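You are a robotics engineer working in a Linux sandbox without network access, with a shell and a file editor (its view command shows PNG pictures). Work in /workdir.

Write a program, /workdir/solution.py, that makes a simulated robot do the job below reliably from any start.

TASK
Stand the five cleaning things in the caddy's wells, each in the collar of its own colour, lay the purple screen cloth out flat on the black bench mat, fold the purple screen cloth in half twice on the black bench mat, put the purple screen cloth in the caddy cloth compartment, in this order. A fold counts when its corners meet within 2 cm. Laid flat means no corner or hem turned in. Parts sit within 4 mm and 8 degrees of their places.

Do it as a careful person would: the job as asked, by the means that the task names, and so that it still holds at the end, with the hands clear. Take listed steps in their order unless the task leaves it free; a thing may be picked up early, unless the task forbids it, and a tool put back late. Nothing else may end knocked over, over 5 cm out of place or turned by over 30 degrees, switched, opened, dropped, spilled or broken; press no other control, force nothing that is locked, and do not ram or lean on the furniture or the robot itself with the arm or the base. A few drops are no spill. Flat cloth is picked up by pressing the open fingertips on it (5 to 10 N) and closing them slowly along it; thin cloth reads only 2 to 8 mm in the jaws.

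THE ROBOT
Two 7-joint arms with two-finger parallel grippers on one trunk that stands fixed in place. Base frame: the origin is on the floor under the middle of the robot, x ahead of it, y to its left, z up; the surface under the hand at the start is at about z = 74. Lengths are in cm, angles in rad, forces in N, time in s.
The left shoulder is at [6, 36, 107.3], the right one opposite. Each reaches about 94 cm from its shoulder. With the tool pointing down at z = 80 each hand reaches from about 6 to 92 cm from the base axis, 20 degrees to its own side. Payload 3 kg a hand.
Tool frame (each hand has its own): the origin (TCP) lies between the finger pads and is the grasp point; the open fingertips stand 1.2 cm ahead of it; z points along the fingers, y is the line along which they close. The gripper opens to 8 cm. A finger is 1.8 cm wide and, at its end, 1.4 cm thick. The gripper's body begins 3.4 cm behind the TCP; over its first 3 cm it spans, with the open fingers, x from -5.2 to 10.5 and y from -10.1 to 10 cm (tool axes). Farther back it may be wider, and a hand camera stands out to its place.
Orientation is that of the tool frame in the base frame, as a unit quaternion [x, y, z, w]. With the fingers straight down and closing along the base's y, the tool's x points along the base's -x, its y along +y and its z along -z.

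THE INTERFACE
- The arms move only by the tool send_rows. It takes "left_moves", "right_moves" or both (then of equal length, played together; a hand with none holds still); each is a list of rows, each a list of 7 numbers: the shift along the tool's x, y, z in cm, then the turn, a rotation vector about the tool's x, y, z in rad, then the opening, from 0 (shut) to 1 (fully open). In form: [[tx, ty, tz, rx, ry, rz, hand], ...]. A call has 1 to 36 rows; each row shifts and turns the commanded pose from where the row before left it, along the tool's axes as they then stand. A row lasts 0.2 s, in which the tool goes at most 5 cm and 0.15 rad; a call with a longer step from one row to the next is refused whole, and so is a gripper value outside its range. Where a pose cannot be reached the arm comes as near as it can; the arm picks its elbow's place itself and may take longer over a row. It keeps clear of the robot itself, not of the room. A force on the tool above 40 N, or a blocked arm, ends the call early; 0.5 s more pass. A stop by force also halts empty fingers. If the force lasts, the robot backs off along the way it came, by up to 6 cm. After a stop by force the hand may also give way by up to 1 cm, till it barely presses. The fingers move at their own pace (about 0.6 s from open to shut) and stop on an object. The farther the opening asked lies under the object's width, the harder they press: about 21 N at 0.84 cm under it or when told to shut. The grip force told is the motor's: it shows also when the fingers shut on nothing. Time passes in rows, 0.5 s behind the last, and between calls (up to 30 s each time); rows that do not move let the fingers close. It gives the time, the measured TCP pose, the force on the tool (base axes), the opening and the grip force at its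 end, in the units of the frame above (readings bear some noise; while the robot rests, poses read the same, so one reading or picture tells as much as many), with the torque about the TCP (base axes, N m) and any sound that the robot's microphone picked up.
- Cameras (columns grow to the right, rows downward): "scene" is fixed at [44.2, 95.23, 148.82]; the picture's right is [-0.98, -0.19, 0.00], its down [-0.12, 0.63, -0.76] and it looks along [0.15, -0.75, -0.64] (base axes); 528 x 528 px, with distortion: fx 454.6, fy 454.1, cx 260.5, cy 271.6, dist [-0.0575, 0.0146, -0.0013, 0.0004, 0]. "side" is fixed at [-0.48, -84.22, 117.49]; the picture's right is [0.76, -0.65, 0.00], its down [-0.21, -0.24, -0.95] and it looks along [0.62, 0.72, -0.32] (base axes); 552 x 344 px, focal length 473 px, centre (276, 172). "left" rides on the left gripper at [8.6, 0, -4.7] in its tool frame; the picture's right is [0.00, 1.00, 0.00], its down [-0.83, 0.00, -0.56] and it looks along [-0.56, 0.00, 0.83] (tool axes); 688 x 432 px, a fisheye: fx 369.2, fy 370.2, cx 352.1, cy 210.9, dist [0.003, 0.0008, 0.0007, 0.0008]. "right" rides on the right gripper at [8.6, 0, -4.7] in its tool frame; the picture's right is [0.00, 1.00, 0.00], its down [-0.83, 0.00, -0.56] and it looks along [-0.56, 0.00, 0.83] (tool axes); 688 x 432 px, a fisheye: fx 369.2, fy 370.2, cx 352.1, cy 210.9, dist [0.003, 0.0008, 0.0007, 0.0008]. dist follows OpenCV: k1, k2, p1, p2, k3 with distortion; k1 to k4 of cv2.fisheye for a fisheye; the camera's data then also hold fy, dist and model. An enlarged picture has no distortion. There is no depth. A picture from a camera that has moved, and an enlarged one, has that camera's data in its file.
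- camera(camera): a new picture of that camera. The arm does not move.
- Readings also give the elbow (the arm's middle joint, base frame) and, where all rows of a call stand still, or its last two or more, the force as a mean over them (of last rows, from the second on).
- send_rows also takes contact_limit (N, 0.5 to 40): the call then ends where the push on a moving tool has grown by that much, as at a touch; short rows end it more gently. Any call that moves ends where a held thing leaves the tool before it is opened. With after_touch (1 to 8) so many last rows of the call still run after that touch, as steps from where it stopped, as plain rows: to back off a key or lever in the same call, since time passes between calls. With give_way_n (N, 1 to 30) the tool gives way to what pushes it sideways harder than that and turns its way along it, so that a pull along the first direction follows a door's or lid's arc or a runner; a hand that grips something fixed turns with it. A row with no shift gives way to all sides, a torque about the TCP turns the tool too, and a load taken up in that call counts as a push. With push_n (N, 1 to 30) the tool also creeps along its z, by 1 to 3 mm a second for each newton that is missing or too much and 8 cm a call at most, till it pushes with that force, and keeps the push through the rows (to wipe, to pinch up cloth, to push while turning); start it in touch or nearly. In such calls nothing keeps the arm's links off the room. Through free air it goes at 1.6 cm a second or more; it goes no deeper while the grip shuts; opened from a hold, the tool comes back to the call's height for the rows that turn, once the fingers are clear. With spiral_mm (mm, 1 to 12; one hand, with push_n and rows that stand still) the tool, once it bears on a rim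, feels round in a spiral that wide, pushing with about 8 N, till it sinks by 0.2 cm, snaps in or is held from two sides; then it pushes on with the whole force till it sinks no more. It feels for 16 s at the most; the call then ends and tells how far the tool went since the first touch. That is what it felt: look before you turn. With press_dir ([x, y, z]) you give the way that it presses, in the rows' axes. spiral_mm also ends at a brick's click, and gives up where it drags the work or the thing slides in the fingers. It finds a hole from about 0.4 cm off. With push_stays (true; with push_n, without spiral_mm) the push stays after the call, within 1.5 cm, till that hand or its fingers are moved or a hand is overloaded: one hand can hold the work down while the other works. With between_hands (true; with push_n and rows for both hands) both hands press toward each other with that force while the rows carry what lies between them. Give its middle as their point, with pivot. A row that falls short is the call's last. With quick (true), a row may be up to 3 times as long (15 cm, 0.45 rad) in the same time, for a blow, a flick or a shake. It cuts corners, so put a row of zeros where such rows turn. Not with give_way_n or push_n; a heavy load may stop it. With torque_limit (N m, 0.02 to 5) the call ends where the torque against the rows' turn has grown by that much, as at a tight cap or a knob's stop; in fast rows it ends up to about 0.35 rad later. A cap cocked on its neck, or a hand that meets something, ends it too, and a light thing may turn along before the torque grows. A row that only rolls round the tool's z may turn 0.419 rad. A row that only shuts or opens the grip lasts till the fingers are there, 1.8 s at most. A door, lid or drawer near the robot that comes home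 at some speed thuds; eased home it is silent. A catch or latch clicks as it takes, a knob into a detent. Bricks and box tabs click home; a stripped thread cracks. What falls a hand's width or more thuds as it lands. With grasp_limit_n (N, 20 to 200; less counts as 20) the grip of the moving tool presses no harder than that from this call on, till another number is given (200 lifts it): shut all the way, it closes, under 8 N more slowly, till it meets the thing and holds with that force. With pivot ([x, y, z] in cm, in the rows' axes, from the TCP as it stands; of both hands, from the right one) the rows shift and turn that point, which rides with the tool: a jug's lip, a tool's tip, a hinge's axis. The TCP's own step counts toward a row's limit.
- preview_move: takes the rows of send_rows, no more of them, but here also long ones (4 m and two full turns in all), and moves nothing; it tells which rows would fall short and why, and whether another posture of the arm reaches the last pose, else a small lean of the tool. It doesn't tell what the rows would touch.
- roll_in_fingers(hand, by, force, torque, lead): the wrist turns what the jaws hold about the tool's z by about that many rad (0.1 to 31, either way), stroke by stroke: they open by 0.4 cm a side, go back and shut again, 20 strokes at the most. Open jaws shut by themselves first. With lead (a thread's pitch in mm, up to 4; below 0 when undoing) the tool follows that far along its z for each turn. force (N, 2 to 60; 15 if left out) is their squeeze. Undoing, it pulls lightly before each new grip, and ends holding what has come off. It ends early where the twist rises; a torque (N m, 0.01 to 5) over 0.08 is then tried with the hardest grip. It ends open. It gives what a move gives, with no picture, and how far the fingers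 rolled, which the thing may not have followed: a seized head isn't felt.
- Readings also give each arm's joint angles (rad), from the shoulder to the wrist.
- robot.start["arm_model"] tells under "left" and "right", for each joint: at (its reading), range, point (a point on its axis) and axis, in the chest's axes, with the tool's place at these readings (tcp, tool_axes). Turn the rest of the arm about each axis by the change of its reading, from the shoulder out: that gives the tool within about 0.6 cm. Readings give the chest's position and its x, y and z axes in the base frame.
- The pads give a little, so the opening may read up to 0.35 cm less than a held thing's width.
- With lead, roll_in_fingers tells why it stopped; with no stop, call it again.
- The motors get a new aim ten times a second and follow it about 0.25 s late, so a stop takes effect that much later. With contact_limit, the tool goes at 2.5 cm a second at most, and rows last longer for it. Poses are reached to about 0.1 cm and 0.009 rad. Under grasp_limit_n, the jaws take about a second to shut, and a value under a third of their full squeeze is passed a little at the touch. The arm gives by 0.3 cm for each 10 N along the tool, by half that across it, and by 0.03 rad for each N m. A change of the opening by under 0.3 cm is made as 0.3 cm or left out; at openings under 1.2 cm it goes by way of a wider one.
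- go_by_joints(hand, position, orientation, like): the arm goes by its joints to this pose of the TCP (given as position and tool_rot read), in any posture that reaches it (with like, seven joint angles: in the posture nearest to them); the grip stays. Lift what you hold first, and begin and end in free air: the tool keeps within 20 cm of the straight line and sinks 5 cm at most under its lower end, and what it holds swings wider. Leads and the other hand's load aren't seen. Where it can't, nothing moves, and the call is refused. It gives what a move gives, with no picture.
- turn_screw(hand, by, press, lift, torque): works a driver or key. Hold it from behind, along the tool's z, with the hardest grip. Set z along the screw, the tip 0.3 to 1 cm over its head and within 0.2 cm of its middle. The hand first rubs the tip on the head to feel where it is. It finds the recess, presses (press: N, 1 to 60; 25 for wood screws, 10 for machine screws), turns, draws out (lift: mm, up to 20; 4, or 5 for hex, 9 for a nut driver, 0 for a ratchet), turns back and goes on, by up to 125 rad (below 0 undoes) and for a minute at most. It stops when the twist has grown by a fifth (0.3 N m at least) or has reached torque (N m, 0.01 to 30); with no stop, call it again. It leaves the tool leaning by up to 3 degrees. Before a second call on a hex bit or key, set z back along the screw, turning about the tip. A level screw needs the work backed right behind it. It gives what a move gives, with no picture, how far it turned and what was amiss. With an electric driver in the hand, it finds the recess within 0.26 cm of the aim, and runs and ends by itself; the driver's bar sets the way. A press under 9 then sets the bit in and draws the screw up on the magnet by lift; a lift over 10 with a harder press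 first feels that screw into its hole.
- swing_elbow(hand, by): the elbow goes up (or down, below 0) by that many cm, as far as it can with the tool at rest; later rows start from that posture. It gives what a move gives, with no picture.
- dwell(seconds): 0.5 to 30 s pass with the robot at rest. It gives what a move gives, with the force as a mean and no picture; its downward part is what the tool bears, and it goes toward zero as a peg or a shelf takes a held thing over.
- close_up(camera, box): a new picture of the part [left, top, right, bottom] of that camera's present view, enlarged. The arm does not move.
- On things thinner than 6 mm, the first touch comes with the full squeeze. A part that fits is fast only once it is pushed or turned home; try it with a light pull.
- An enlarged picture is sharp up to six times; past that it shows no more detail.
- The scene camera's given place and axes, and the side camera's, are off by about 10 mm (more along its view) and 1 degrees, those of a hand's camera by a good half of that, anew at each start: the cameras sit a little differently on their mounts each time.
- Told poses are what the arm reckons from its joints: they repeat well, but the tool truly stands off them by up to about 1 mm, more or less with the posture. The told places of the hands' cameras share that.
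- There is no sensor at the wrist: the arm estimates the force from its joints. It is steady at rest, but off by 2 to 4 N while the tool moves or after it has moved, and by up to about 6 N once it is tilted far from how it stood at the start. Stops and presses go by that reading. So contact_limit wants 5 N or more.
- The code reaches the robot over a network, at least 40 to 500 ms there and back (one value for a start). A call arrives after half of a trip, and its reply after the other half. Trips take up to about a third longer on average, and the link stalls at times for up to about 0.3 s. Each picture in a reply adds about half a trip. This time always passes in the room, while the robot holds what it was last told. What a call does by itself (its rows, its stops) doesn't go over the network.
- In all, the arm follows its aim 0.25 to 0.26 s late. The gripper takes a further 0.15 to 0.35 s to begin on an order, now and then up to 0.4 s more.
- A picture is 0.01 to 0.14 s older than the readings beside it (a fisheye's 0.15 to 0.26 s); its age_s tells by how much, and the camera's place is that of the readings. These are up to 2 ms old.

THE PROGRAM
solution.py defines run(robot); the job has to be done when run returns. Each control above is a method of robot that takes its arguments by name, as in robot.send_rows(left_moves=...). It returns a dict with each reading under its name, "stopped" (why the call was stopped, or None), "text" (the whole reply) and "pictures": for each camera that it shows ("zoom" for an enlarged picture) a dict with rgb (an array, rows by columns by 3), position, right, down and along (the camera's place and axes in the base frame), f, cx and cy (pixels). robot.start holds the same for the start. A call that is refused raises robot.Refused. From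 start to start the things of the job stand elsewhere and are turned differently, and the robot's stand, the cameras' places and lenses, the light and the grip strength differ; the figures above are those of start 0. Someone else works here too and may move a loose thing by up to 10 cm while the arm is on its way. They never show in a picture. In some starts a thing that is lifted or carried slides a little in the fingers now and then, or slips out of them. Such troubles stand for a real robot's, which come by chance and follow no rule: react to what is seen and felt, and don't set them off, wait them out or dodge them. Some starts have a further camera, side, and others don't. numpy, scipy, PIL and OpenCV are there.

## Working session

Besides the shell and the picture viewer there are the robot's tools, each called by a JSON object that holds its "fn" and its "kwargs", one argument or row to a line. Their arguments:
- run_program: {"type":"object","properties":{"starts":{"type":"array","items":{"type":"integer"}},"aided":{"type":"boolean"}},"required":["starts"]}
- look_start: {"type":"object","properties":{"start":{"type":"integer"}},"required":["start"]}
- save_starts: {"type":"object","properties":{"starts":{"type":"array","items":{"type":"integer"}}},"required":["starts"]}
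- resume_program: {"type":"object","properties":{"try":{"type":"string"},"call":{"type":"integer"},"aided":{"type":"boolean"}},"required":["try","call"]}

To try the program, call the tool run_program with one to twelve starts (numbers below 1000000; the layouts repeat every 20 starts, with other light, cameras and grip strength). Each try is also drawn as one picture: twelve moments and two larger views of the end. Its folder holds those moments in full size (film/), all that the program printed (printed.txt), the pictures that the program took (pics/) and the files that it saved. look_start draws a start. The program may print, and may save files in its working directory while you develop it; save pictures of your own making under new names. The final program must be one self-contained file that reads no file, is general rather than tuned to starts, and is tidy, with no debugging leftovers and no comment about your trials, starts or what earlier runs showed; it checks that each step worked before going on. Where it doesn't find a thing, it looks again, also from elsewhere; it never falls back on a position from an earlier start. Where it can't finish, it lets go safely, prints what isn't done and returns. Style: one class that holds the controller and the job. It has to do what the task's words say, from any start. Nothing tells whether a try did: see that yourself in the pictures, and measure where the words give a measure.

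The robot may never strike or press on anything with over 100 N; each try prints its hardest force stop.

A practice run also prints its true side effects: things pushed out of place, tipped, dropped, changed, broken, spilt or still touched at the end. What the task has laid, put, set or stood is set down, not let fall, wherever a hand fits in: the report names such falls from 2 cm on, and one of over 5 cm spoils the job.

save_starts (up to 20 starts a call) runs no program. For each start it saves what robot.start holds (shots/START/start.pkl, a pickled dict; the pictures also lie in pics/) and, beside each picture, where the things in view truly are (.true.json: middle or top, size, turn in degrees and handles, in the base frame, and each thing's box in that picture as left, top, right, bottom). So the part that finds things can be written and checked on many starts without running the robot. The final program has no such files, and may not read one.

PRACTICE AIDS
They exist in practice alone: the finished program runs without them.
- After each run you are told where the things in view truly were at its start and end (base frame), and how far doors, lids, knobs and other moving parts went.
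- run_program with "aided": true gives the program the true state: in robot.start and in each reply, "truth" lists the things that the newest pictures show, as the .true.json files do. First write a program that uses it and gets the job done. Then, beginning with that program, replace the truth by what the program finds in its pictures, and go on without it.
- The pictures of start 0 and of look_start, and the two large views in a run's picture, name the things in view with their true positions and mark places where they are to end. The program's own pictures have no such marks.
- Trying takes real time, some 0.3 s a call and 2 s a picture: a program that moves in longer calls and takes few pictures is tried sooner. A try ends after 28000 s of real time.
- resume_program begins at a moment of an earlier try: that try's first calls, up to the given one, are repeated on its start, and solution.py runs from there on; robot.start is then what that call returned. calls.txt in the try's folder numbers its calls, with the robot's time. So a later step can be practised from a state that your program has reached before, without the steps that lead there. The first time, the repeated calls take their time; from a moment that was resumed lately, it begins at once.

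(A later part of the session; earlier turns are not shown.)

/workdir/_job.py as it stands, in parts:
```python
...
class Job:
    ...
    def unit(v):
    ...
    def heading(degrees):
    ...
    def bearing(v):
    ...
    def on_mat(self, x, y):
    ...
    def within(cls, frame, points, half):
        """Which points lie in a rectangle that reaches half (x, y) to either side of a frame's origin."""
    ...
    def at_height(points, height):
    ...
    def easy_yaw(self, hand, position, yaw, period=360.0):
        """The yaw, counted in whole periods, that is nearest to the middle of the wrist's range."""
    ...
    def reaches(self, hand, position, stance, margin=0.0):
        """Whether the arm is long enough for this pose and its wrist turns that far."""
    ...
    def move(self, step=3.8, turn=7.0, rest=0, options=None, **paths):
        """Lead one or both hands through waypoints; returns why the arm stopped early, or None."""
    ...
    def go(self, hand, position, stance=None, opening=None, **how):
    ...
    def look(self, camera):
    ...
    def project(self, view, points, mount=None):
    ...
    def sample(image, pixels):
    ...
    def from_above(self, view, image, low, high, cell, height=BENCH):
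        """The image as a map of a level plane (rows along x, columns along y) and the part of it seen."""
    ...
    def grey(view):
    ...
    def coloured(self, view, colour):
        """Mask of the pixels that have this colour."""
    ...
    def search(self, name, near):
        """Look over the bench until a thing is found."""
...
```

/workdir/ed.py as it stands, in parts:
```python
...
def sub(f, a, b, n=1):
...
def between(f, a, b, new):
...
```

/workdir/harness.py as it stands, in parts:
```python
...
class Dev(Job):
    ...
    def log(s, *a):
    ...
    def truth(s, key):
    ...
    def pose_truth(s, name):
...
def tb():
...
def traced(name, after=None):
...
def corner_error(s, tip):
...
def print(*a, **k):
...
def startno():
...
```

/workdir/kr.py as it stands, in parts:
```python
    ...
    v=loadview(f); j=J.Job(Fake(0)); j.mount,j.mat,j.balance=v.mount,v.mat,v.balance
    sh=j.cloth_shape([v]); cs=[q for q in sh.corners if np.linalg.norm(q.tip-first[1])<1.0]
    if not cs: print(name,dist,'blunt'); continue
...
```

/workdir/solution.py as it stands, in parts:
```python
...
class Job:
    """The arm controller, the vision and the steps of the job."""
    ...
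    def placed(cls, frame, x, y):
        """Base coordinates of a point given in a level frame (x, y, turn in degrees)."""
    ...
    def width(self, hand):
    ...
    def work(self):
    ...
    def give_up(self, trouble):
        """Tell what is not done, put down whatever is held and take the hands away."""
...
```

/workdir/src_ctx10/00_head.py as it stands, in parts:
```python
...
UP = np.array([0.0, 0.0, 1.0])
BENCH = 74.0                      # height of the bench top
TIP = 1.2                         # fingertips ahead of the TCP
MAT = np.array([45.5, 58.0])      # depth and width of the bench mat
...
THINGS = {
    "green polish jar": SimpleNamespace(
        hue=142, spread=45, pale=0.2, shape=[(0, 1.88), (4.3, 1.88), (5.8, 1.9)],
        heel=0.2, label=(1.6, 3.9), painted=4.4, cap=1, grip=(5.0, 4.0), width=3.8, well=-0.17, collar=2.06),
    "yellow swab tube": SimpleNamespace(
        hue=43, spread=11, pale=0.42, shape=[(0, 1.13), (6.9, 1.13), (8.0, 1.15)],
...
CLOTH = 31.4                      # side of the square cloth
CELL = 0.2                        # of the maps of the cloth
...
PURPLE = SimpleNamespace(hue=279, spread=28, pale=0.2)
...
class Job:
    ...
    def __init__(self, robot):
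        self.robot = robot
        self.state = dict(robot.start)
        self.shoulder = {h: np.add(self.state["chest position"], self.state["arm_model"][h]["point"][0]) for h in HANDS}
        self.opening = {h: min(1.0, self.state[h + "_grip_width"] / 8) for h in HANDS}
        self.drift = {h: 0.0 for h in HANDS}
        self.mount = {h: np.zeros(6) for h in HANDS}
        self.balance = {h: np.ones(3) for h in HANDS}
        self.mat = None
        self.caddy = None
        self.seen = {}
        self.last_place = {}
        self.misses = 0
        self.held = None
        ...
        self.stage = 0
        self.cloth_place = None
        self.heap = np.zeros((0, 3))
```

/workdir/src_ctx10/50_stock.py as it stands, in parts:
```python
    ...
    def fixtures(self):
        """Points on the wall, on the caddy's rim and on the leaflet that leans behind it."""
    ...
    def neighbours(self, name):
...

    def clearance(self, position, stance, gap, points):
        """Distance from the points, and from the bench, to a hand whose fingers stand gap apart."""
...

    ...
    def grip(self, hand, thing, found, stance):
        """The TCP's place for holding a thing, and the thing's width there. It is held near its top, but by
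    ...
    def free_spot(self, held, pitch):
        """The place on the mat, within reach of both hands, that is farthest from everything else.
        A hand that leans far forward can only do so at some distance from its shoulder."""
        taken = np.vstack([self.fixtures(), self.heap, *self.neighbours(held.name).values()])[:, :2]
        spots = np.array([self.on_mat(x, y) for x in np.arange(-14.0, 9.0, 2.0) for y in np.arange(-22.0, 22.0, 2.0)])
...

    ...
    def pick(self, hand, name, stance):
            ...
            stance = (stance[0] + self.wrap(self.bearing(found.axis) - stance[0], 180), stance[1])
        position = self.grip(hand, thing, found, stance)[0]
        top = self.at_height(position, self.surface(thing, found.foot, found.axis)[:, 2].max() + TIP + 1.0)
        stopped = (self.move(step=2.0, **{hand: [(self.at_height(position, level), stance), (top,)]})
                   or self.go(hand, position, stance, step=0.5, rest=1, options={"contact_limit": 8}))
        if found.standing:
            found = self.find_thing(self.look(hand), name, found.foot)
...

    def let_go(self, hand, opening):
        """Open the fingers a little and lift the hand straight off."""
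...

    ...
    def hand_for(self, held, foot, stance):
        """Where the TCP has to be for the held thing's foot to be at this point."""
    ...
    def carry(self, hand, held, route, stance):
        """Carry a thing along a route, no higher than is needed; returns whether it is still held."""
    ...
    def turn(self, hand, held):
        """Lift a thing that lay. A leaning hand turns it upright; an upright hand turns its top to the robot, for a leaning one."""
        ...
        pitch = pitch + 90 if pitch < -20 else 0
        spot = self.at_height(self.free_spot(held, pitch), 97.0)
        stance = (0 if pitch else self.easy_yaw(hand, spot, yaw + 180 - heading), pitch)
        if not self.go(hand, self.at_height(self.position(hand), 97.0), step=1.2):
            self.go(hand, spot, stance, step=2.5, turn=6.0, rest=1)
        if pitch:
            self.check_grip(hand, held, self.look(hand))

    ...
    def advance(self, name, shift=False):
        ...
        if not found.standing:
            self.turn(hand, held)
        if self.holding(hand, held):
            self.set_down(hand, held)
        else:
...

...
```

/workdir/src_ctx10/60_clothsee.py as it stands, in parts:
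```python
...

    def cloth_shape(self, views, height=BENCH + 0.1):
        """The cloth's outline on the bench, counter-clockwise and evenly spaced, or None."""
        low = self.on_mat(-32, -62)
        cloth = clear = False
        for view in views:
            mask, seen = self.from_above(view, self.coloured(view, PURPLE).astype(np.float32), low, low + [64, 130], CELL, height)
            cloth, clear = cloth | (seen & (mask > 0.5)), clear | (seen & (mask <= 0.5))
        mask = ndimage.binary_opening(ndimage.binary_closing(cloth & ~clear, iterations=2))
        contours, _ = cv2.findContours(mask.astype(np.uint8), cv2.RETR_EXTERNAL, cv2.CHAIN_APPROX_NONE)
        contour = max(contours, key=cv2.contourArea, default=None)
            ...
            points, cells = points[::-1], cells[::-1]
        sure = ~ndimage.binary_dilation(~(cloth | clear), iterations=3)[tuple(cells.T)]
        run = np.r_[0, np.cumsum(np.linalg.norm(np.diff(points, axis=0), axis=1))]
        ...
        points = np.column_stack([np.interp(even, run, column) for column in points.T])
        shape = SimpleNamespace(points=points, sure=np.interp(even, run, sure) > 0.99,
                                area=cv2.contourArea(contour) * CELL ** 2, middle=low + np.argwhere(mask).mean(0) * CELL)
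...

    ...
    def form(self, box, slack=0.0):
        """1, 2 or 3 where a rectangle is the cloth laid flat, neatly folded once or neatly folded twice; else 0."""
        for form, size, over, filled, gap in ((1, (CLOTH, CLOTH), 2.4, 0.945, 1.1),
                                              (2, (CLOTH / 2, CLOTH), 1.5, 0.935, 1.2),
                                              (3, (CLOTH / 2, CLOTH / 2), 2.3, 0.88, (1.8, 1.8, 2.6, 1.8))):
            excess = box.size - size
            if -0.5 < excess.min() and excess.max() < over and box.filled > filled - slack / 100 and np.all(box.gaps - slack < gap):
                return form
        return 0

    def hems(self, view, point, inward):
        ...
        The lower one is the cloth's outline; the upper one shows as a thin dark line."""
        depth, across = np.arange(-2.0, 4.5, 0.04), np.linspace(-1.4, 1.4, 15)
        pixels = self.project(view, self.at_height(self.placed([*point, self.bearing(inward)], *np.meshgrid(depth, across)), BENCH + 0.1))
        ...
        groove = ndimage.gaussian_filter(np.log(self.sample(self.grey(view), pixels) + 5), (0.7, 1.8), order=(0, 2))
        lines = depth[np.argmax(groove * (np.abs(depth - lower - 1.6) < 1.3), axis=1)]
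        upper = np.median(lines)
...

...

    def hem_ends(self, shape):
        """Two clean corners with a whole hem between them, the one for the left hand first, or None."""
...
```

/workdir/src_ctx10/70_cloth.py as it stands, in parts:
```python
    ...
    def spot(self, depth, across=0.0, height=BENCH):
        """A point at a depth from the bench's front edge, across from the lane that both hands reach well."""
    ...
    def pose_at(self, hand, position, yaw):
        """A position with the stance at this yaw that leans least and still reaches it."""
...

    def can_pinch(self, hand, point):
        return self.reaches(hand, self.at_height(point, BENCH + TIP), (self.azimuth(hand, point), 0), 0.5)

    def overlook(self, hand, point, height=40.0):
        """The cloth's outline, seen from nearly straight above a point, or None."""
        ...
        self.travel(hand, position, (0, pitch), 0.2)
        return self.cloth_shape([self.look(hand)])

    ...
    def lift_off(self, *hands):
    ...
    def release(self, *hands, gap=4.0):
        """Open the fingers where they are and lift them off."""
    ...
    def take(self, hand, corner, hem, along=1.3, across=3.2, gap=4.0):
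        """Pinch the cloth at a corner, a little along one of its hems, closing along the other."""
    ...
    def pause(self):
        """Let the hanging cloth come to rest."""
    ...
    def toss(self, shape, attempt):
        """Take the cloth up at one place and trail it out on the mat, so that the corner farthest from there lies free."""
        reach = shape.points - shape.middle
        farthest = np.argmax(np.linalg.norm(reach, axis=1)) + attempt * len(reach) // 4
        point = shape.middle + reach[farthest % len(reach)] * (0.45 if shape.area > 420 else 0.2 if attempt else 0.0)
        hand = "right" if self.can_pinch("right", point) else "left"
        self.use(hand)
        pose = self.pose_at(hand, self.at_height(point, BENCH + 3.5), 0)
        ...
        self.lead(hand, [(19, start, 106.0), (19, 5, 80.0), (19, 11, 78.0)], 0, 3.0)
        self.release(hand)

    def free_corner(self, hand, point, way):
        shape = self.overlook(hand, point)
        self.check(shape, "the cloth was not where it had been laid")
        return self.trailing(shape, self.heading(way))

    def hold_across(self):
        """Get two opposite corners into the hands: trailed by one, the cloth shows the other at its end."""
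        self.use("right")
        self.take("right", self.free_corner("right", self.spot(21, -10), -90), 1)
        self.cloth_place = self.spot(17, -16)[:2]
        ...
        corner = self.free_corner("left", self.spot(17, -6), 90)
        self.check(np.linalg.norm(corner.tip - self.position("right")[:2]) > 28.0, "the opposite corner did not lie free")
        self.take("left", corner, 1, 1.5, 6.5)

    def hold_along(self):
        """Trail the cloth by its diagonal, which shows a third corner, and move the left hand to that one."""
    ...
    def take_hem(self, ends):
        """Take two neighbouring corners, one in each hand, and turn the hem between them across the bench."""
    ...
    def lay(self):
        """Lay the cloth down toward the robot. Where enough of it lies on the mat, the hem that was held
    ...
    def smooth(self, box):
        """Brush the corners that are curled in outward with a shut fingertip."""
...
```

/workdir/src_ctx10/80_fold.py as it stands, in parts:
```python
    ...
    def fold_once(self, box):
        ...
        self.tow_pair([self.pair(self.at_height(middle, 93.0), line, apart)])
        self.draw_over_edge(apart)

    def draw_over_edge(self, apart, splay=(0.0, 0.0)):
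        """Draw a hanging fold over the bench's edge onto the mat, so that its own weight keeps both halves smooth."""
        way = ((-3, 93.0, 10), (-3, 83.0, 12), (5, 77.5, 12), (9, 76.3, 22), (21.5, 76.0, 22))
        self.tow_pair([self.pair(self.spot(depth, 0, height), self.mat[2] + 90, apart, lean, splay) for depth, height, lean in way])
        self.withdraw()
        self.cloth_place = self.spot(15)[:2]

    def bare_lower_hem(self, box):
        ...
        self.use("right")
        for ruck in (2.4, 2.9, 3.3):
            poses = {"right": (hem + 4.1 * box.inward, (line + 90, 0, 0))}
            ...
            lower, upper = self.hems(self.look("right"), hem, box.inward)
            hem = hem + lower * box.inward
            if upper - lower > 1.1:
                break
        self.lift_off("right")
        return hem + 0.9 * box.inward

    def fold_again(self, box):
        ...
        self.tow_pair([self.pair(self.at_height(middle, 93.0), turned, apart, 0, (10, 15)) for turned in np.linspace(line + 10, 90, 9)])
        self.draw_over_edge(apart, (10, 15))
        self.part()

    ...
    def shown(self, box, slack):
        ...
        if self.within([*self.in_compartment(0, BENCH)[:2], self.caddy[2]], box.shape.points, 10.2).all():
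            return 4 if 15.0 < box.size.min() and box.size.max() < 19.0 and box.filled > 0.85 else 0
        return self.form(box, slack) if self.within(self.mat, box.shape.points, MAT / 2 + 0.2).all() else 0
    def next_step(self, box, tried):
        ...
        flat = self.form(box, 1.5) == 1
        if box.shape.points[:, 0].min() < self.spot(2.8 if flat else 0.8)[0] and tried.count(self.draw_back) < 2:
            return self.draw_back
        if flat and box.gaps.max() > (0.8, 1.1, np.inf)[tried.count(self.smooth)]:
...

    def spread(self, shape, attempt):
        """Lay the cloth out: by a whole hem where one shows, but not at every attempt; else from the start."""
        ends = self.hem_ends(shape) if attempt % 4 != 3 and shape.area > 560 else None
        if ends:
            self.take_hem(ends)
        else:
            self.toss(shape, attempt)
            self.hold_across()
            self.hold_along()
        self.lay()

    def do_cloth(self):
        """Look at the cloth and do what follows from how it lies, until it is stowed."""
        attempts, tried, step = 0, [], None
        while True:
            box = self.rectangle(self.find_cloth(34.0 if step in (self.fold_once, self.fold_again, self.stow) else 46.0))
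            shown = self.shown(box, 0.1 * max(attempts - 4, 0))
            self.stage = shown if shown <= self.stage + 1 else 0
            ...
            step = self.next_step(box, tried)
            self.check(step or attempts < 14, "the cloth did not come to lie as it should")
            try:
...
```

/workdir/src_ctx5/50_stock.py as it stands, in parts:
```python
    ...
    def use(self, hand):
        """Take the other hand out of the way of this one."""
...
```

```bash
cd /workdir && grep -A8 "^\[556 " runs/055_start49/log.txt | cut -c1-220; grep -h "NOTE" runs/05[56]_*/log.txt | cut -c1-200 | head; python3 tv2.py 55 "FOLD_ONCE done>>BOX" - 12 6 20
```

```text
[556 t1320] BOX 1 at [53.0, -5.7] size [32.6, 32.1] fill 0.96 gaps [0.5, 0.7, 0.4, 0.5] | open 1.0 top 75.5 d [30.2, 30.6, 31.2, 31.6, 43.4, 44.0] z 75.5
[563 t1341] pinch ok l 0.22 13.3 r 0.22 16.8
[569 t1360] FOLD_ONCE done
[572 t1369] BOX 0 at [45.3, -4.8] size [16.5, 32.5] fill 0.95 gaps [0.2, 0.5, 1.4, 0.0] | open 0.49 top 75.7 d [0.5, 1.3, 30.7, 31.0, 31.3, 31.6] z 75.3
[572 t1369]   LAY4 strip (0.1 0.6 1.2) (0.2 31.3 0.6) (0.0 31.6 1.0) max 31.6
[580 t1386]   HEMS lower 0.44 bare 1.36
[580 t1386]   LAY4 rucked (0.1 1.0 1.2) (0.2 31.3 0.7) (-0.2 31.3 0.9) max 31.3
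[587 t1401] File "solution.py", line 230, in send | return self.call("send_rows", **{h + "_moves": r for h, r in rows.items()}, **options)["stopped"] | File "solution.py", line 1546, in call | if s.state['time'] > getatt
[587 t1401] END
```

View /workdir/v/a.png

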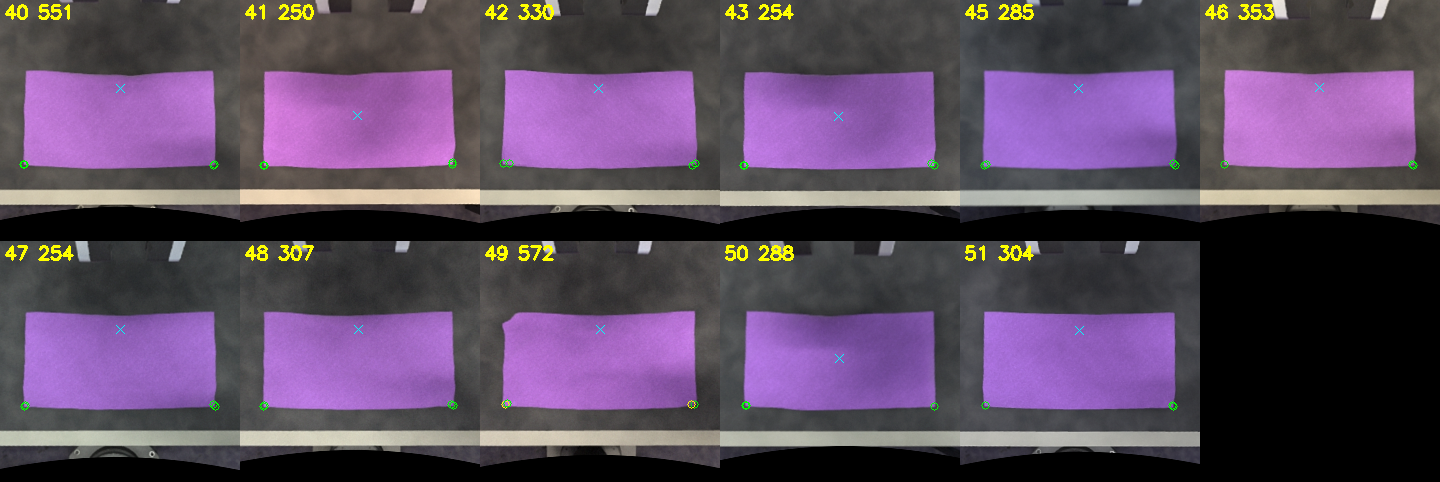

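```bash
cd /workdir && grep -H "BOX" runs/05[0-6]_*/log.txt | python3 -c "
import sys,re
R=[]
for l in sys.stdin:
    m=re.search(r'runs/(\d+)_start(\d+).*BOX (\d) at \[(.*?), (.*?)\] size \[(.*?), (.*?)\] fill (\S+) gaps (\[.*?\]).* d \[(.*)\]',l)
    if not m: continue
    a,b=float(m[6]),float(m[7])
    if max(a,b)<21 and min(a,b)>13: R.append((float(m[5])>20,float(m[10].split(',')[-1]),m[1]+'/'+m[2],a,b,round(a+b,1),m[8],m[9]))
seen=set()
for r in sorted(R):
    if (r[0],r[1],r[2]) in seen: continue
    seen.add((r[0],r[1],r[2])); print(*r)
" | paste - -
```

```text
False 0.9 051/36 16.6 16.3 32.9 0.95 [0.4, 0.4, 1.2, 0.8]	False 1.0 055/50 16.5 16.6 33.1 0.94 [0.2, 0.5, 1.1, 1.2]
False 1.0 056/64 16.6 16.2 32.8 0.96 [0.4, 0.5, 1.3, 0.6]	False 1.0 056/84 16.5 16.9 33.4 0.92 [0.7, 0.5, 1.3, 0.1]
False 1.1 051/28 16.4 16.2 32.6 0.95 [0.3, 0.2, 1.0, 0.3]	False 1.1 054/6 16.4 16.4 32.8 0.95 [0.3, 0.4, 1.7, 0.1]
False 1.1 055/46 16.0 16.4 32.4 0.97 [0.4, 0.5, 1.1, 0.3]	False 1.2 055/48 16.4 16.3 32.7 0.94 [0.3, 0.4, 1.5, 0.4]
False 1.2 055/51 16.6 16.4 33.0 0.95 [0.3, 0.4, 1.2, 0.5]	False 1.3 055/41 16.7 16.5 33.2 0.94 [0.4, 0.3, 1.4, 0.5]
False 1.3 055/42 16.3 16.3 32.6 0.95 [0.4, 0.4, 1.6, 0.7]	False 1.3 056/94 16.6 16.4 33.0 0.96 [0.4, 0.4, 1.2, 0.7]
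False 1.4 055/43 16.8 16.4 33.2 0.92 [0.4, 0.5, 1.5, 0.2]	False 1.4 055/45 17.0 16.2 33.2 0.94 [0.3, 0.4, 1.3, 0.4]
False 1.4 055/47 16.5 16.8 33.3 0.95 [0.3, 0.5, 1.2, 0.2]	False 1.5 050/6 16.5 16.4 32.9 0.96 [0.3, 0.5, 1.6, 0.4]
False 1.6 056/60 16.2 16.4 32.6 0.95 [0.4, 0.3, 0.5, 0.8]	False 1.9 050/6 16.7 16.2 32.9 0.95 [0.3, 0.4, 1.4, 0.6]
False 2.0 050/6 16.6 16.2 32.8 0.97 [0.4, 0.4, 0.9, 0.6]	False 2.1 055/40 17.2 17.0 34.2 0.91 [0.8, 0.6, 0.5, 1.0]
False 6.1 056/69 16.8 17.3 34.1 0.87 [0.8, 1.0, 1.0, 1.0]	False 6.3 056/67 16.5 16.7 33.2 0.93 [0.3, 0.3, 2.0, 0.9]
False 14.6 055/46 14.9 19.5 34.4 0.71 [0.5, 2.4, 0.9, 3.1]	False 15.6 051/23 14.3 19.4 33.7 0.75 [1.2, 2.2, 2.6, 1.8]
False 15.6 055/43 14.3 19.2 33.5 0.76 [1.3, 2.2, 2.8, 2.0]	False 15.9 055/40 14.2 18.5 32.7 0.72 [1.0, 1.5, 2.6, 2.1]
False 15.9 056/60 14.1 18.5 32.6 0.72 [1.0, 1.5, 2.6, 2.2]	False 17.4 055/41 13.7 19.5 33.2 0.75 [1.8, 2.6, 3.0, 1.1]
False 17.7 051/33 15.1 20.7 35.8 0.77 [0.2, 2.7, 1.0, 2.5]	False 17.9 055/45 14.0 20.1 34.1 0.8 [0.8, 2.6, 1.7, 1.7]
False 18.0 051/25 14.0 19.9 33.9 0.81 [0.5, 2.5, 1.8, 1.8]	False 18.3 051/37 17.1 17.4 34.5 0.77 [0.1, 1.8, 1.7, 1.8]
False 18.3 055/51 17.1 17.3 34.4 0.78 [0.1, 1.7, 1.6, 1.8]	False 18.4 051/31 17.2 17.4 34.6 0.77 [0.1, 1.8, 1.7, 1.7]
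False 19.0 051/36 16.0 18.2 34.2 0.76 [0.9, 2.3, 1.0, 1.7]	False 19.0 056/78 13.1 20.6 33.7 0.68 [1.0, 2.6, 0.5, 0.6]
False 20.2 055/42 16.1 19.8 35.9 0.69 [0.3, 2.6, 1.0, 0.2]	False 20.8 051/39 14.4 20.0 34.4 0.76 [0.2, 1.7, 1.5, 2.4]
False 21.7 055/50 15.4 20.1 35.5 0.78 [0.1, 2.6, 1.5, 0.3]	True 0.7 055/50 16.7 16.7 33.4 0.95 [1.3, 0.3, 0.8, 0.5]
True 0.8 055/48 16.4 17.2 33.6 0.93 [1.5, 0.3, 0.6, 0.5]	True 0.9 055/42 16.4 16.6 33.0 0.94 [1.3, 0.3, 0.6, 0.4]
True 0.9 055/43 16.5 16.7 33.2 0.94 [1.6, 0.4, 0.4, 0.4]	True 0.9 055/51 16.4 16.8 33.2 0.95 [1.4, 0.2, 0.5, 0.5]
True 0.9 056/64 16.3 16.7 33.0 0.95 [1.5, 0.4, 0.4, 0.4]	True 1.1 051/28 16.6 16.5 33.1 0.95 [1.2, 0.2, 0.5, 0.3]
True 1.1 055/41 16.6 16.6 33.2 0.94 [1.5, 0.2, 0.5, 0.5]	True 1.1 055/47 16.8 16.6 33.4 0.95 [1.1, 0.2, 0.5, 0.5]
True 1.1 056/84 17.0 16.4 33.4 0.93 [1.3, 0.4, 0.5, 0.3]	True 1.3 051/36 16.7 17.1 33.8 0.94 [1.4, 0.4, 1.1, 0.6]
True 1.3 055/45 16.7 16.4 33.1 0.96 [1.5, 0.3, 0.6, 0.5]	True 1.5 050/6 16.3 18.0 34.3 0.93 [0.6, 0.5, 0.5, 0.9]
True 1.5 055/46 16.7 16.4 33.1 0.95 [1.2, 0.1, 0.6, 0.5]	True 1.6 056/94 16.8 17.5 34.3 0.94 [1.4, 0.5, 1.3, 0.4]
True 1.7 056/60 15.9 17.7 33.6 0.91 [0.8, 1.0, 1.9, 0.5]	True 2.4 055/40 17.1 19.0 36.1 0.86 [0.6, 1.0, 1.3, 1.0]
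True 2.6 056/67 16.4 18.8 35.2 0.88 [2.4, 0.8, 1.9, 0.6]	
```

```bash
cd /workdir
python3 - <<'EOF'
from ed import *
# --- seeing: one view, roughness, hem ends
sub('60_clothsee.py','''    def cloth_shape(self, views, height=BENCH + 0.1):
        """The cloth's outline on the bench, counter-clockwise and evenly spaced, or None."""
        low = self.on_mat(-32, -62)
        cloth = clear = False
        for view in views:
            mask, seen = self.from_above(view, self.coloured(view, PURPLE).astype(np.float32), low, low + [64, 130], CELL, height)
            cloth, clear = cloth | (seen & (mask > 0.5)), clear | (seen & (mask <= 0.5))
        mask = ndimage.binary_opening(ndimage.binary_closing(cloth & ~clear, iterations=2))
''','''    def cloth_shape(self, view):
        """The cloth's outline on the bench, counter-clockwise and evenly spaced, or None."""
        low = self.on_mat(-32, -62)
        mask, seen = self.from_above(view, self.coloured(view, PURPLE).astype(np.float32), low, low + [64, 130], CELL, BENCH + 0.1)
        mask = ndimage.binary_opening(ndimage.binary_closing(seen & (mask > 0.5), iterations=2))
''')
sub('60_clothsee.py','~ndimage.binary_dilation(~(cloth | clear), iterations=3)','~ndimage.binary_dilation(~seen, iterations=3)')
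sub('60_clothsee.py','shape = SimpleNamespace(points=points, sure','shape = SimpleNamespace(view=view, points=points, sure')
sub('70_cloth.py','self.cloth_shape([self.look(hand)])','self.cloth_shape(self.look(hand))',2)
sub('60_clothsee.py','np.abs(depth - lower - 1.6) < 1.3','np.abs(depth - lower - 2.1) < 1.8')
sub('60_clothsee.py','np.arange(-2.0, 4.5, 0.04)','np.arange(-2.0, 5.5, 0.04)')
sub('60_clothsee.py','''        for form, size, over, filled, gap in ((1, (CLOTH, CLOTH), 2.4, 0.945, 1.1),
                                              (2, (CLOTH / 2, CLOTH), 1.5, 0.935, 1.2),
                                              (3, (CLOTH / 2, CLOTH / 2), 2.3, 0.88, (1.8, 1.8, 2.6, 1.8))):
            excess = box.size - size
            if -0.5 < excess.min() and excess.max() < over and box.filled > filled - slack / 100 and np.all(box.gaps - slack < gap):
                return form
''','''        for form, size, over, filled, gap in ((1, (CLOTH, CLOTH), 4.0, 0.945, 1.1),
                                              (2, (CLOTH / 2, CLOTH), 2.6, 0.935, 1.2),
                                              (3, (CLOTH / 2, CLOTH / 2), 2.4, 0.9, (1.8, 1.8, 2.6, 1.8))):
            excess = box.size - size
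            if (-0.5 < excess.min() and excess.sum() < over + slack and box.filled > filled - slack / 100
                    and np.all(box.gaps - slack < gap)):
                return form
''')
between('60_clothsee.py','    def hem_ends(self, shape):',None,'''    def roughness(self, view, corner):
        """How steeply the shading changes just inside a corner, where folds or other layers lie on it."""
        steps = np.stack(np.meshgrid(*[np.arange(0.8, 6.5, 0.25)] * 2), -1)
        pixels = self.project(view, self.at_height(corner.tip + steps @ corner.edges, BENCH + 0.1))
        shade = np.log(self.sample(cv2.GaussianBlur(self.grey(view), (0, 0), 1.0), pixels) + 5)
        return np.percentile(np.hypot(*np.gradient(shade, 0.25))[steps.sum(-1) < 8], 90)

    def best_corner(self, shape):
        """The corner that lies flattest and freest of those which the right hand can take, or None."""
        rated = [(c.flaw + self.roughness(shape.view, c) / 0.15, c) for c in shape.corners if self.can_take("right", c, 1)]
        return min((option for option in rated if option[0] < 3.3), key=lambda option: option[0], default=(0, None))[1]

    def hem_ends(self, shape):
        """Two clean corners with a whole hem between them, the one for the left hand first, or None. A cloth
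        that lies nearly flat is rather taken so that it turns over, which brings up what is tucked under it."""
        options = []
        for a, b in ((a, b) for a in shape.corners for b in shape.corners if max(a.flaw, b.flaw) < 2.0):
            way, line = self.unit(a.tip - b.tip), self.bearing(a.tip - b.tip)
            hem = int(np.argmax(a.edges @ -way))
            if (-2.4 < np.linalg.norm(a.tip - b.tip) - CLOTH < 1.5 and min(a.edges[hem] @ -way, b.edges[1 - hem] @ way) > 0.95
                    and -25 < line < 140 and self.can_take("left", a, hem) and self.can_take("right", b, 1 - hem)):
                options.append((a.flaw + b.flaw + abs(line - 90) / 60 + 1.5 * (hem != (shape.area > 900)), (a, b)))
        return min(options, key=lambda option: option[0], default=(0, None))[1]
''')
# --- handling
between('70_cloth.py','    def can_pinch(','    def overlook(','''    def can_take(self, hand, corner, hem):
        """Whether a corner lies on the bench where a hand, in line with one of its hems, gets both fingertips onto it."""
        point = self.at_height(corner.tip + 3 * corner.inward, BENCH + 2)
        position, stance = self.pose_at(hand, point, self.easy_yaw(hand, point, self.bearing(corner.edges[hem])))
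        return corner.tip[0] > self.spot(0.5)[0] and self.reaches(hand, position, stance, 0.7) and abs(stance[2]) < 5

''')
sub('70_cloth.py','''        point = shape.middle + reach[farthest % len(reach)] * (0.45 if shape.area > 420 else 0.2 if attempt else 0.0)
        hand = "right" if self.can_pinch("right", point) else "left"
''','''        point = shape.middle + reach[farthest % len(reach)] * (0.55 if attempt and self.within(self.mat, shape.middle, MAT / 2) else 0.0)
        hand = "right" if self.reaches("right", self.at_height(point, BENCH + TIP), (0, 0), 0.5) else "left"
''')
sub('70_cloth.py','''        self.release(hand)

    def free_corner''','''        self.release(hand)
        self.use("right")
        return self.free_corner("right", self.spot(21, -10), -90)

    def free_corner''')
sub('70_cloth.py','so that the corner farthest from there lies free."""','so that the corner farthest from there lies\n        free. Returns that corner."""')
sub('70_cloth.py','''    def hold_across(self):''','''    def hold_across(self, first):''')
sub('70_cloth.py','''self.take("right", self.free_corner("right", self.spot(21, -10), -90), 1)''','''self.take("right", first, 1)''')
sub('70_cloth.py','self.position("right")[:2]) > 28.0','self.position("right")[:2]) > 33.0')
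# --- folding
sub('80_fold.py','''        self.draw_over_edge(apart)

    def draw_over_edge(self, apart, splay=(0.0, 0.0)):
        """Draw a hanging fold over the bench's edge onto the mat, so that its own weight keeps both halves smooth."""
        way = ((-3, 93.0, 10), (-3, 83.0, 12), (5, 77.5, 12), (9, 76.3, 22), (21.5, 76.0, 22))
''','''        self.draw_over_edge(apart, -3.0, max(21.5, 58.5 - self.spot(0)[0]))

    def draw_over_edge(self, apart, start, end, splay=(0.0, 0.0)):
        """Lower a hanging fold before the bench and draw it over the edge onto the mat, from one depth to
        another, so that its own weight keeps both halves smooth."""
        way = ((start, 93.0, 10), (start, 83.0, 12), (5, 77.5, 12), (9, 76.3, 22), (end, 76.0, 22))
''')
sub('80_fold.py','self.cloth_place = self.spot(15)[:2]','self.cloth_place = self.spot(end - 6.5)[:2]')
sub('80_fold.py','self.draw_over_edge(apart, (10, 15))','self.draw_over_edge(apart, max(-5.5, 27.0 - self.spot(0)[0]), 21.5, (10, 15))')
sub('80_fold.py','''        for ruck in (2.4, 2.9, 3.3):''','''        bare = 0.0
        for ruck in (2.4, 2.0, 2.6):''')
sub('80_fold.py','''            hem = hem + lower * box.inward
            if upper - lower > 1.1:
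                break
''','''            hem, before, bare = hem + lower * box.inward, bare, upper - lower
            if bare > 0.85 or bare < before - 0.3:
                break
''')
sub('80_fold.py','box.size.max() < 19.0 and box.filled > 0.85','box.size.max() < 18.2 + slack and box.filled > 0.89 - slack / 20')
sub('80_fold.py','''        if box.shape.points[:, 0].min() < self.spot(2.8 if flat else 0.8)[0] and tried.count(self.draw_back) < 2:
''','''        depths = box.shape.points[:, 0] - self.spot(0)[0]
        if depths.min() < (2.8 if flat else 0.8) and depths.max() < (36 if flat else 33) and tried.count(self.draw_back) < 2:
''')
between('80_fold.py','    def spread(','    def do_cloth(','''    def spread(self, shape, attempt):
        """Lay the cloth out: by a whole hem where one shows, else from a free corner, else from a heap.
        Neither of the first two is tried more than a few times running."""
        ends = self.hem_ends(shape) if shape.area > 450 and self.ways.count("hem") < 3 else None
        corner = self.best_corner(shape) if attempt and self.ways.count("corner") < 3 else None
        self.ways = [*self.ways[-2:], "hem" if ends else "corner" if corner else "heap"]
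        if ends:
            self.take_hem(ends)
        else:
            self.hold_across(corner or self.toss(shape, attempt))
            self.hold_along()
        self.lay()

''')
sub('80_fold.py','0.1 * max(attempts - 4, 0)','np.clip(0.06 * (attempts - 5), 0.0, 0.8)')
sub('80_fold.py','attempts < 14','attempts < 30')
sub('00_head.py','''        self.cloth_place = None
''','''        self.ways = []
        self.cloth_place = None
''')
# --- stocking
sub('50_stock.py','''        spot = self.at_height(self.free_spot(held, pitch), 97.0)
        stance = (0 if pitch else self.easy_yaw(hand, spot, yaw + 180 - heading), pitch)
        if not self.go(hand, self.at_height(self.position(hand), 97.0), step=1.2):
            self.go(hand, spot, stance, step=2.5, turn=6.0, rest=1)
''','''        spot, points = self.free_spot(held, pitch), self.obstacles(held.name)
        close = cdist(points[:, :2], np.linspace(self.position(hand), spot, 12)[:, :2]).min(1) < 14
        level = min(np.max(points[close, 2], initial=BENCH) + 13, 97.0)
        stance = (0 if pitch else self.easy_yaw(hand, spot, yaw + 180 - heading), pitch)
        if not self.go(hand, self.at_height(self.position(hand), level), step=1.2):
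            self.go(hand, self.at_height(spot, level), stance, step=2.5, turn=6.0, rest=1)
''')
sub('50_stock.py','''    def clearance(self,''','''    def obstacles(self, name):
        return np.vstack([self.fixtures(), self.heap, *self.neighbours(name).values()])

    def clearance(self,''')
sub('50_stock.py','np.vstack([self.fixtures(), self.heap, *self.neighbours(held.name).values()])','self.obstacles(held.name)',2)
sub('50_stock.py','''            self.turn(hand, held)
        if self.holding''','''            self.turn(hand, held)
        self.pause()
        if self.holding''')
sub('50_stock.py','''        position = self.grip(hand, thing, found, stance)[0]
        top =''','''        position = self.grip(hand, thing, found, stance)[0]
        if stance[1] == 0 and (self.clearance(position, stance, width + 2.4, self.fixtures()) < 0.2 or self.misses % 4 == 3):
            self.roll_free(hand, name, position, width, stance)
            return None
        top =''')
sub('50_stock.py','''    def let_go(self''','''    def roll_free(self, hand, name, middle, width, stance):
        """Roll a lying thing a little toward its roomier side, under the shut fingertips."""
        points, across = self.obstacles(name)[:, :2], self.heading(stance[0] + 90)
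        way = max((across, -across), key=lambda side: cdist([middle[:2] + 2 * side], points).min())
        lead = np.clip(1.7 - cdist([middle[:2]], points).min(), -0.8, 0.7)
        crest = self.seen.pop(name).foot[2] - THINGS[name].shape[0][1] + width
        start = self.at_height(middle[:2] + lead * way, crest + TIP)
        self.move(step=2.0, **{hand: [(self.at_height(start, 88.0), stance, 0.0), (start + UP,)]})
        self.go(hand, start - 0.3 * UP, step=0.3, options={"contact_limit": 5})
        self.go(hand, self.position(hand) + self.at_height(2 * (1.1 - lead) * way, 0.0), step=0.3, options={"push_n": 4})
        self.lift_off(hand)

    def let_go(self''')
EOF
sed -i 's/cloth_shape(\[v\])/cloth_shape(v)/' *.py; grep -n "can_pinch\|cloth_shape" src/*.py; grep -H "BOX [12]" runs/05[1-6]_*/log.txt | python3 -c "
import sys,re
R={1:[],2:[]}
for l in sys.stdin:
    m=re.search(r'BOX (\d) at .* size \[(.*?), (.*?)\]',l); R[int(m[1])].append(round(float(m[2])+float(m[3])-(62.8 if m[1]=='1' else 47.1),1))
for k in R: print(k,sorted(R[k]))"; cat exp4.py
```

```text
src/60_clothsee.py:4:    def cloth_shape(self, view):
src/70_cloth.py:32:        return self.cloth_shape(self.look(hand))
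src/70_cloth.py:107:            shape = self.cloth_shape(self.look(hand))
1 [1.2, 1.3, 1.4, 1.4, 1.5, 1.5, 1.5, 1.5, 1.6, 1.6, 1.6, 1.6, 1.6, 1.6, 1.6, 1.7, 1.7, 1.7, 1.7, 1.7, 1.7, 1.8, 1.8, 1.8, 1.8, 1.8, 1.8, 1.8, 1.9, 1.9, 2.0, 2.0, 2.0, 2.1, 2.2]
2 [1.2, 1.2, 1.3, 1.4, 1.4, 1.5, 1.5, 1.5, 1.5, 1.5, 1.5, 1.5, 1.5, 1.5, 1.6, 1.6, 1.6, 1.6, 1.6, 1.6, 1.7, 1.7, 1.8, 1.8, 1.8, 1.8, 1.9]
DROPS = {0: ('green', 'left', 0.62), 1: ('red', 'left', 0.62), 2: ('blue', 'right', 0.2), 3: ('blue', 'left', 0.25),
         4: ('orange', 'right', 0.25), 5: ('yellow', 'left', 0.62), 6: ('red', 'left', 0.3), 7: ('green', 'left', 0.25),
         8: ('blue', 'left', 0.8), 9: ('orange', 'left', 0.62), 10: ('yellow', 'right', 0.25), 11: ('red', 'left', 0.85)}
STARTS = [64, 84, 104, 69, 89, 109, 74, 94, 114, 60, 78, 67]
def run(robot):
    j = Dev(robot); n = startno(); j.cap = 1150
    what, hand, frac = DROPS[STARTS.index(n)]; armed = [True, False]
    def carry(h, held, route, stance):
        armed[1] = armed[0] and what in held.name and h == hand
        return Dev.carry(j, h, held, route, stance)
    def send(rows, **o):
        import inspect
        f = inspect.stack()[1]
        if armed[1] and f.function == 'move' and f.frame.f_locals['step'] == 2.5:
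            armed[:] = [False, False]; r = rows[hand]; k = max(1, int(len(r) * frac) - 2)
            r = r[:k] + [[*x[:6], (j.width(hand) + 1.2) / 8] for x in r[k:k + 3]]
            Dev.send(j, {hand: r}); j.call('dwell', seconds=1.5); Job.look(j, 'scene')
            j.log('DROPPED', what, 'from', j.position(hand), 'now', j.pose_truth(what), (j.truth(what) or {}).get('turn'))
            j.state['stopped'] = 'dropped'
            return 'dropped'
        return Dev.send(j, rows, **o)
    j.carry, j.send = carry, send
    def hang():
        Job.look(j, 'scene'); t = j.truth('purple')
        return t and np.round(np.sort(j.position('right')[2] - np.array(t['own_corners'])[:, 2]), 1).tolist()
    def shake(hands, way, cycles):
        steps = [-0.5] + [1, -1] * cycles + [0.5, 0]
        j.send({h: [[*(s * np.array(way) @ j.orientation(h)).tolist(), 0, 0, 0, 0] for s in steps] for h in hands}, quick=True)
        Job.pause(j)
    def pause():
        import inspect
        where = inspect.stack()[1].function
        Job.pause(j)
        if where == 'toss': return
        hands = [h for h in HANDS if j.has_cloth(h)]; out = [hang()]
        ways = [(0, 0, 9.0), (9.0, 0, 0)]
        if n % 3 == 0: ways = ways[::-1]
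        for way in ways:
            shake(hands, way, 4); out += ['V' if way[2] else 'H', hang()]
        j.log('HANG', where, *out)
    j.pause = pause
    try:
        j.survey(); j.find_things()
        try: j.stock_caddy()
        except Unfinished as e: j.log(tb())
        j.cloth_place = j.heap[:, :2].mean(0) if len(j.heap) else None
        j.cap = min(j.cap, j.state['time'] + 620)
        j.do_cloth(); j.log('DONE')
    except Exception as e:
        j.log(tb())
    j.log('END')
```

```bash
cd /workdir && python3 - <<'EOF'
from ed import *
sub('60_clothsee.py','(CLOTH, CLOTH), 4.0,','(CLOTH, CLOTH), 3.2,')
sub('60_clothsee.py','(CLOTH / 2, CLOTH), 2.6,','(CLOTH / 2, CLOTH), 2.4,')
sub('50_stock.py','''        self.move(step=2.0, **{hand: [(self.at_height(start, 88.0), stance, 0.0), (start + UP,)]})
        self.go(hand, start - 0.3 * UP, step=0.3, options={"contact_limit": 5})
        self.go(hand, self.position(hand) + self.at_height(2 * (1.1 - lead) * way, 0.0), step=0.3, options={"push_n": 4})
''','''        self.go(hand, self.at_height(start, 88.0), stance, 0.0, rest=3)
        self.go(hand, start + 0.1 * UP, step=0.5, options={"contact_limit": 6})
        if self.position(hand)[2] < start[2] + 0.8:
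            self.move(rest=2, options={"push_n": 4}, **{hand: [(None,)]})
            self.go(hand, self.position(hand) + self.at_height(2 * (1.1 - lead) * way, 0.0), step=0.3, options={"push_n": 4})
''')
EOF
cat >> harness.py <<'EOF'
traced('roll_free', lambda s, r, hand, name, middle, *a: (Job.look(s, 'scene'), s.log('ROLL', name[:3], 'from', middle, s.pose_truth(name))))
traced('best_corner', lambda s, r, sh: s.log('  best', r and (np.round(r.tip, 1).tolist(), round(float(r.flaw), 1), round(float(s.roughness(sh.view, r)), 2), 'err', corner_error(s, r.tip)), len(sh.corners)))
EOF
cat > exp5.py <<'EOF'
STARTS = [120, 124, 127, 129, 134, 138, 140, 144, 147, 149, 154, 158]
DROPS = {0: 'orange', 2: 'red', 4: 'yellow', 5: 'blue', 6: 'green', 8: 'orange', 11: 'red'}
def run(robot):
    j = Dev(robot); n = startno(); j.cap = 1500
    armed = [DROPS.get(STARTS.index(n))]
    def insert(held):
        if not armed[0] or armed[0] not in held.name: return Dev.insert(j, held)
        armed[0] = None; th = THINGS[held.name]; r = max(x for _, x in th.shape); jar = 'green' in held.name
        st = (j.caddy[2], j.stance('left')[1], 0); foot = j.at_height(j.placed(j.caddy, -12.3 + r + 0.35, -3), 79)
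        j.carry('left', held, [foot], st); st = (st[0], st[1], -50 if jar else -30)
        j.go('left', j.hand_for(held, j.at_height(foot, 79.5 if jar else 78), st), st, step=1.0)
        j.go('left', j.hand_for(held, j.at_height(foot, 79 if jar else 75.6), st), st, step=0.4, options={'contact_limit': 6})
        j.go('left', None, None, (j.width('left') + 2.5) / 8, rest=4); j.lift_off('left'); j.go('left', None, (0, 0), rest=4)
        Job.look(j, 'scene'); j.log('DROPPED', held.name[:3], 'wall x', j.placed(j.caddy, -12.3, 0), j.pose_truth(held.name), (j.truth(held.name) or {}).get('turn'))
        return False
    j.insert = insert
    try:
        j.work(); j.log('DONE')
    except Unfinished as e:
        j.log(tb()); j.cap = 9999; j.give_up(e)
    except Exception as e:
        j.log(tb())
    j.log('END')
EOF
python3 dev.py exp5.py && python3 -c "import ast;ast.parse(open('solution.py').read())" && python3 imperf.py 55,56 "LAY done|DRAW_BACK done" 0.45
```

```text
(no output)
```

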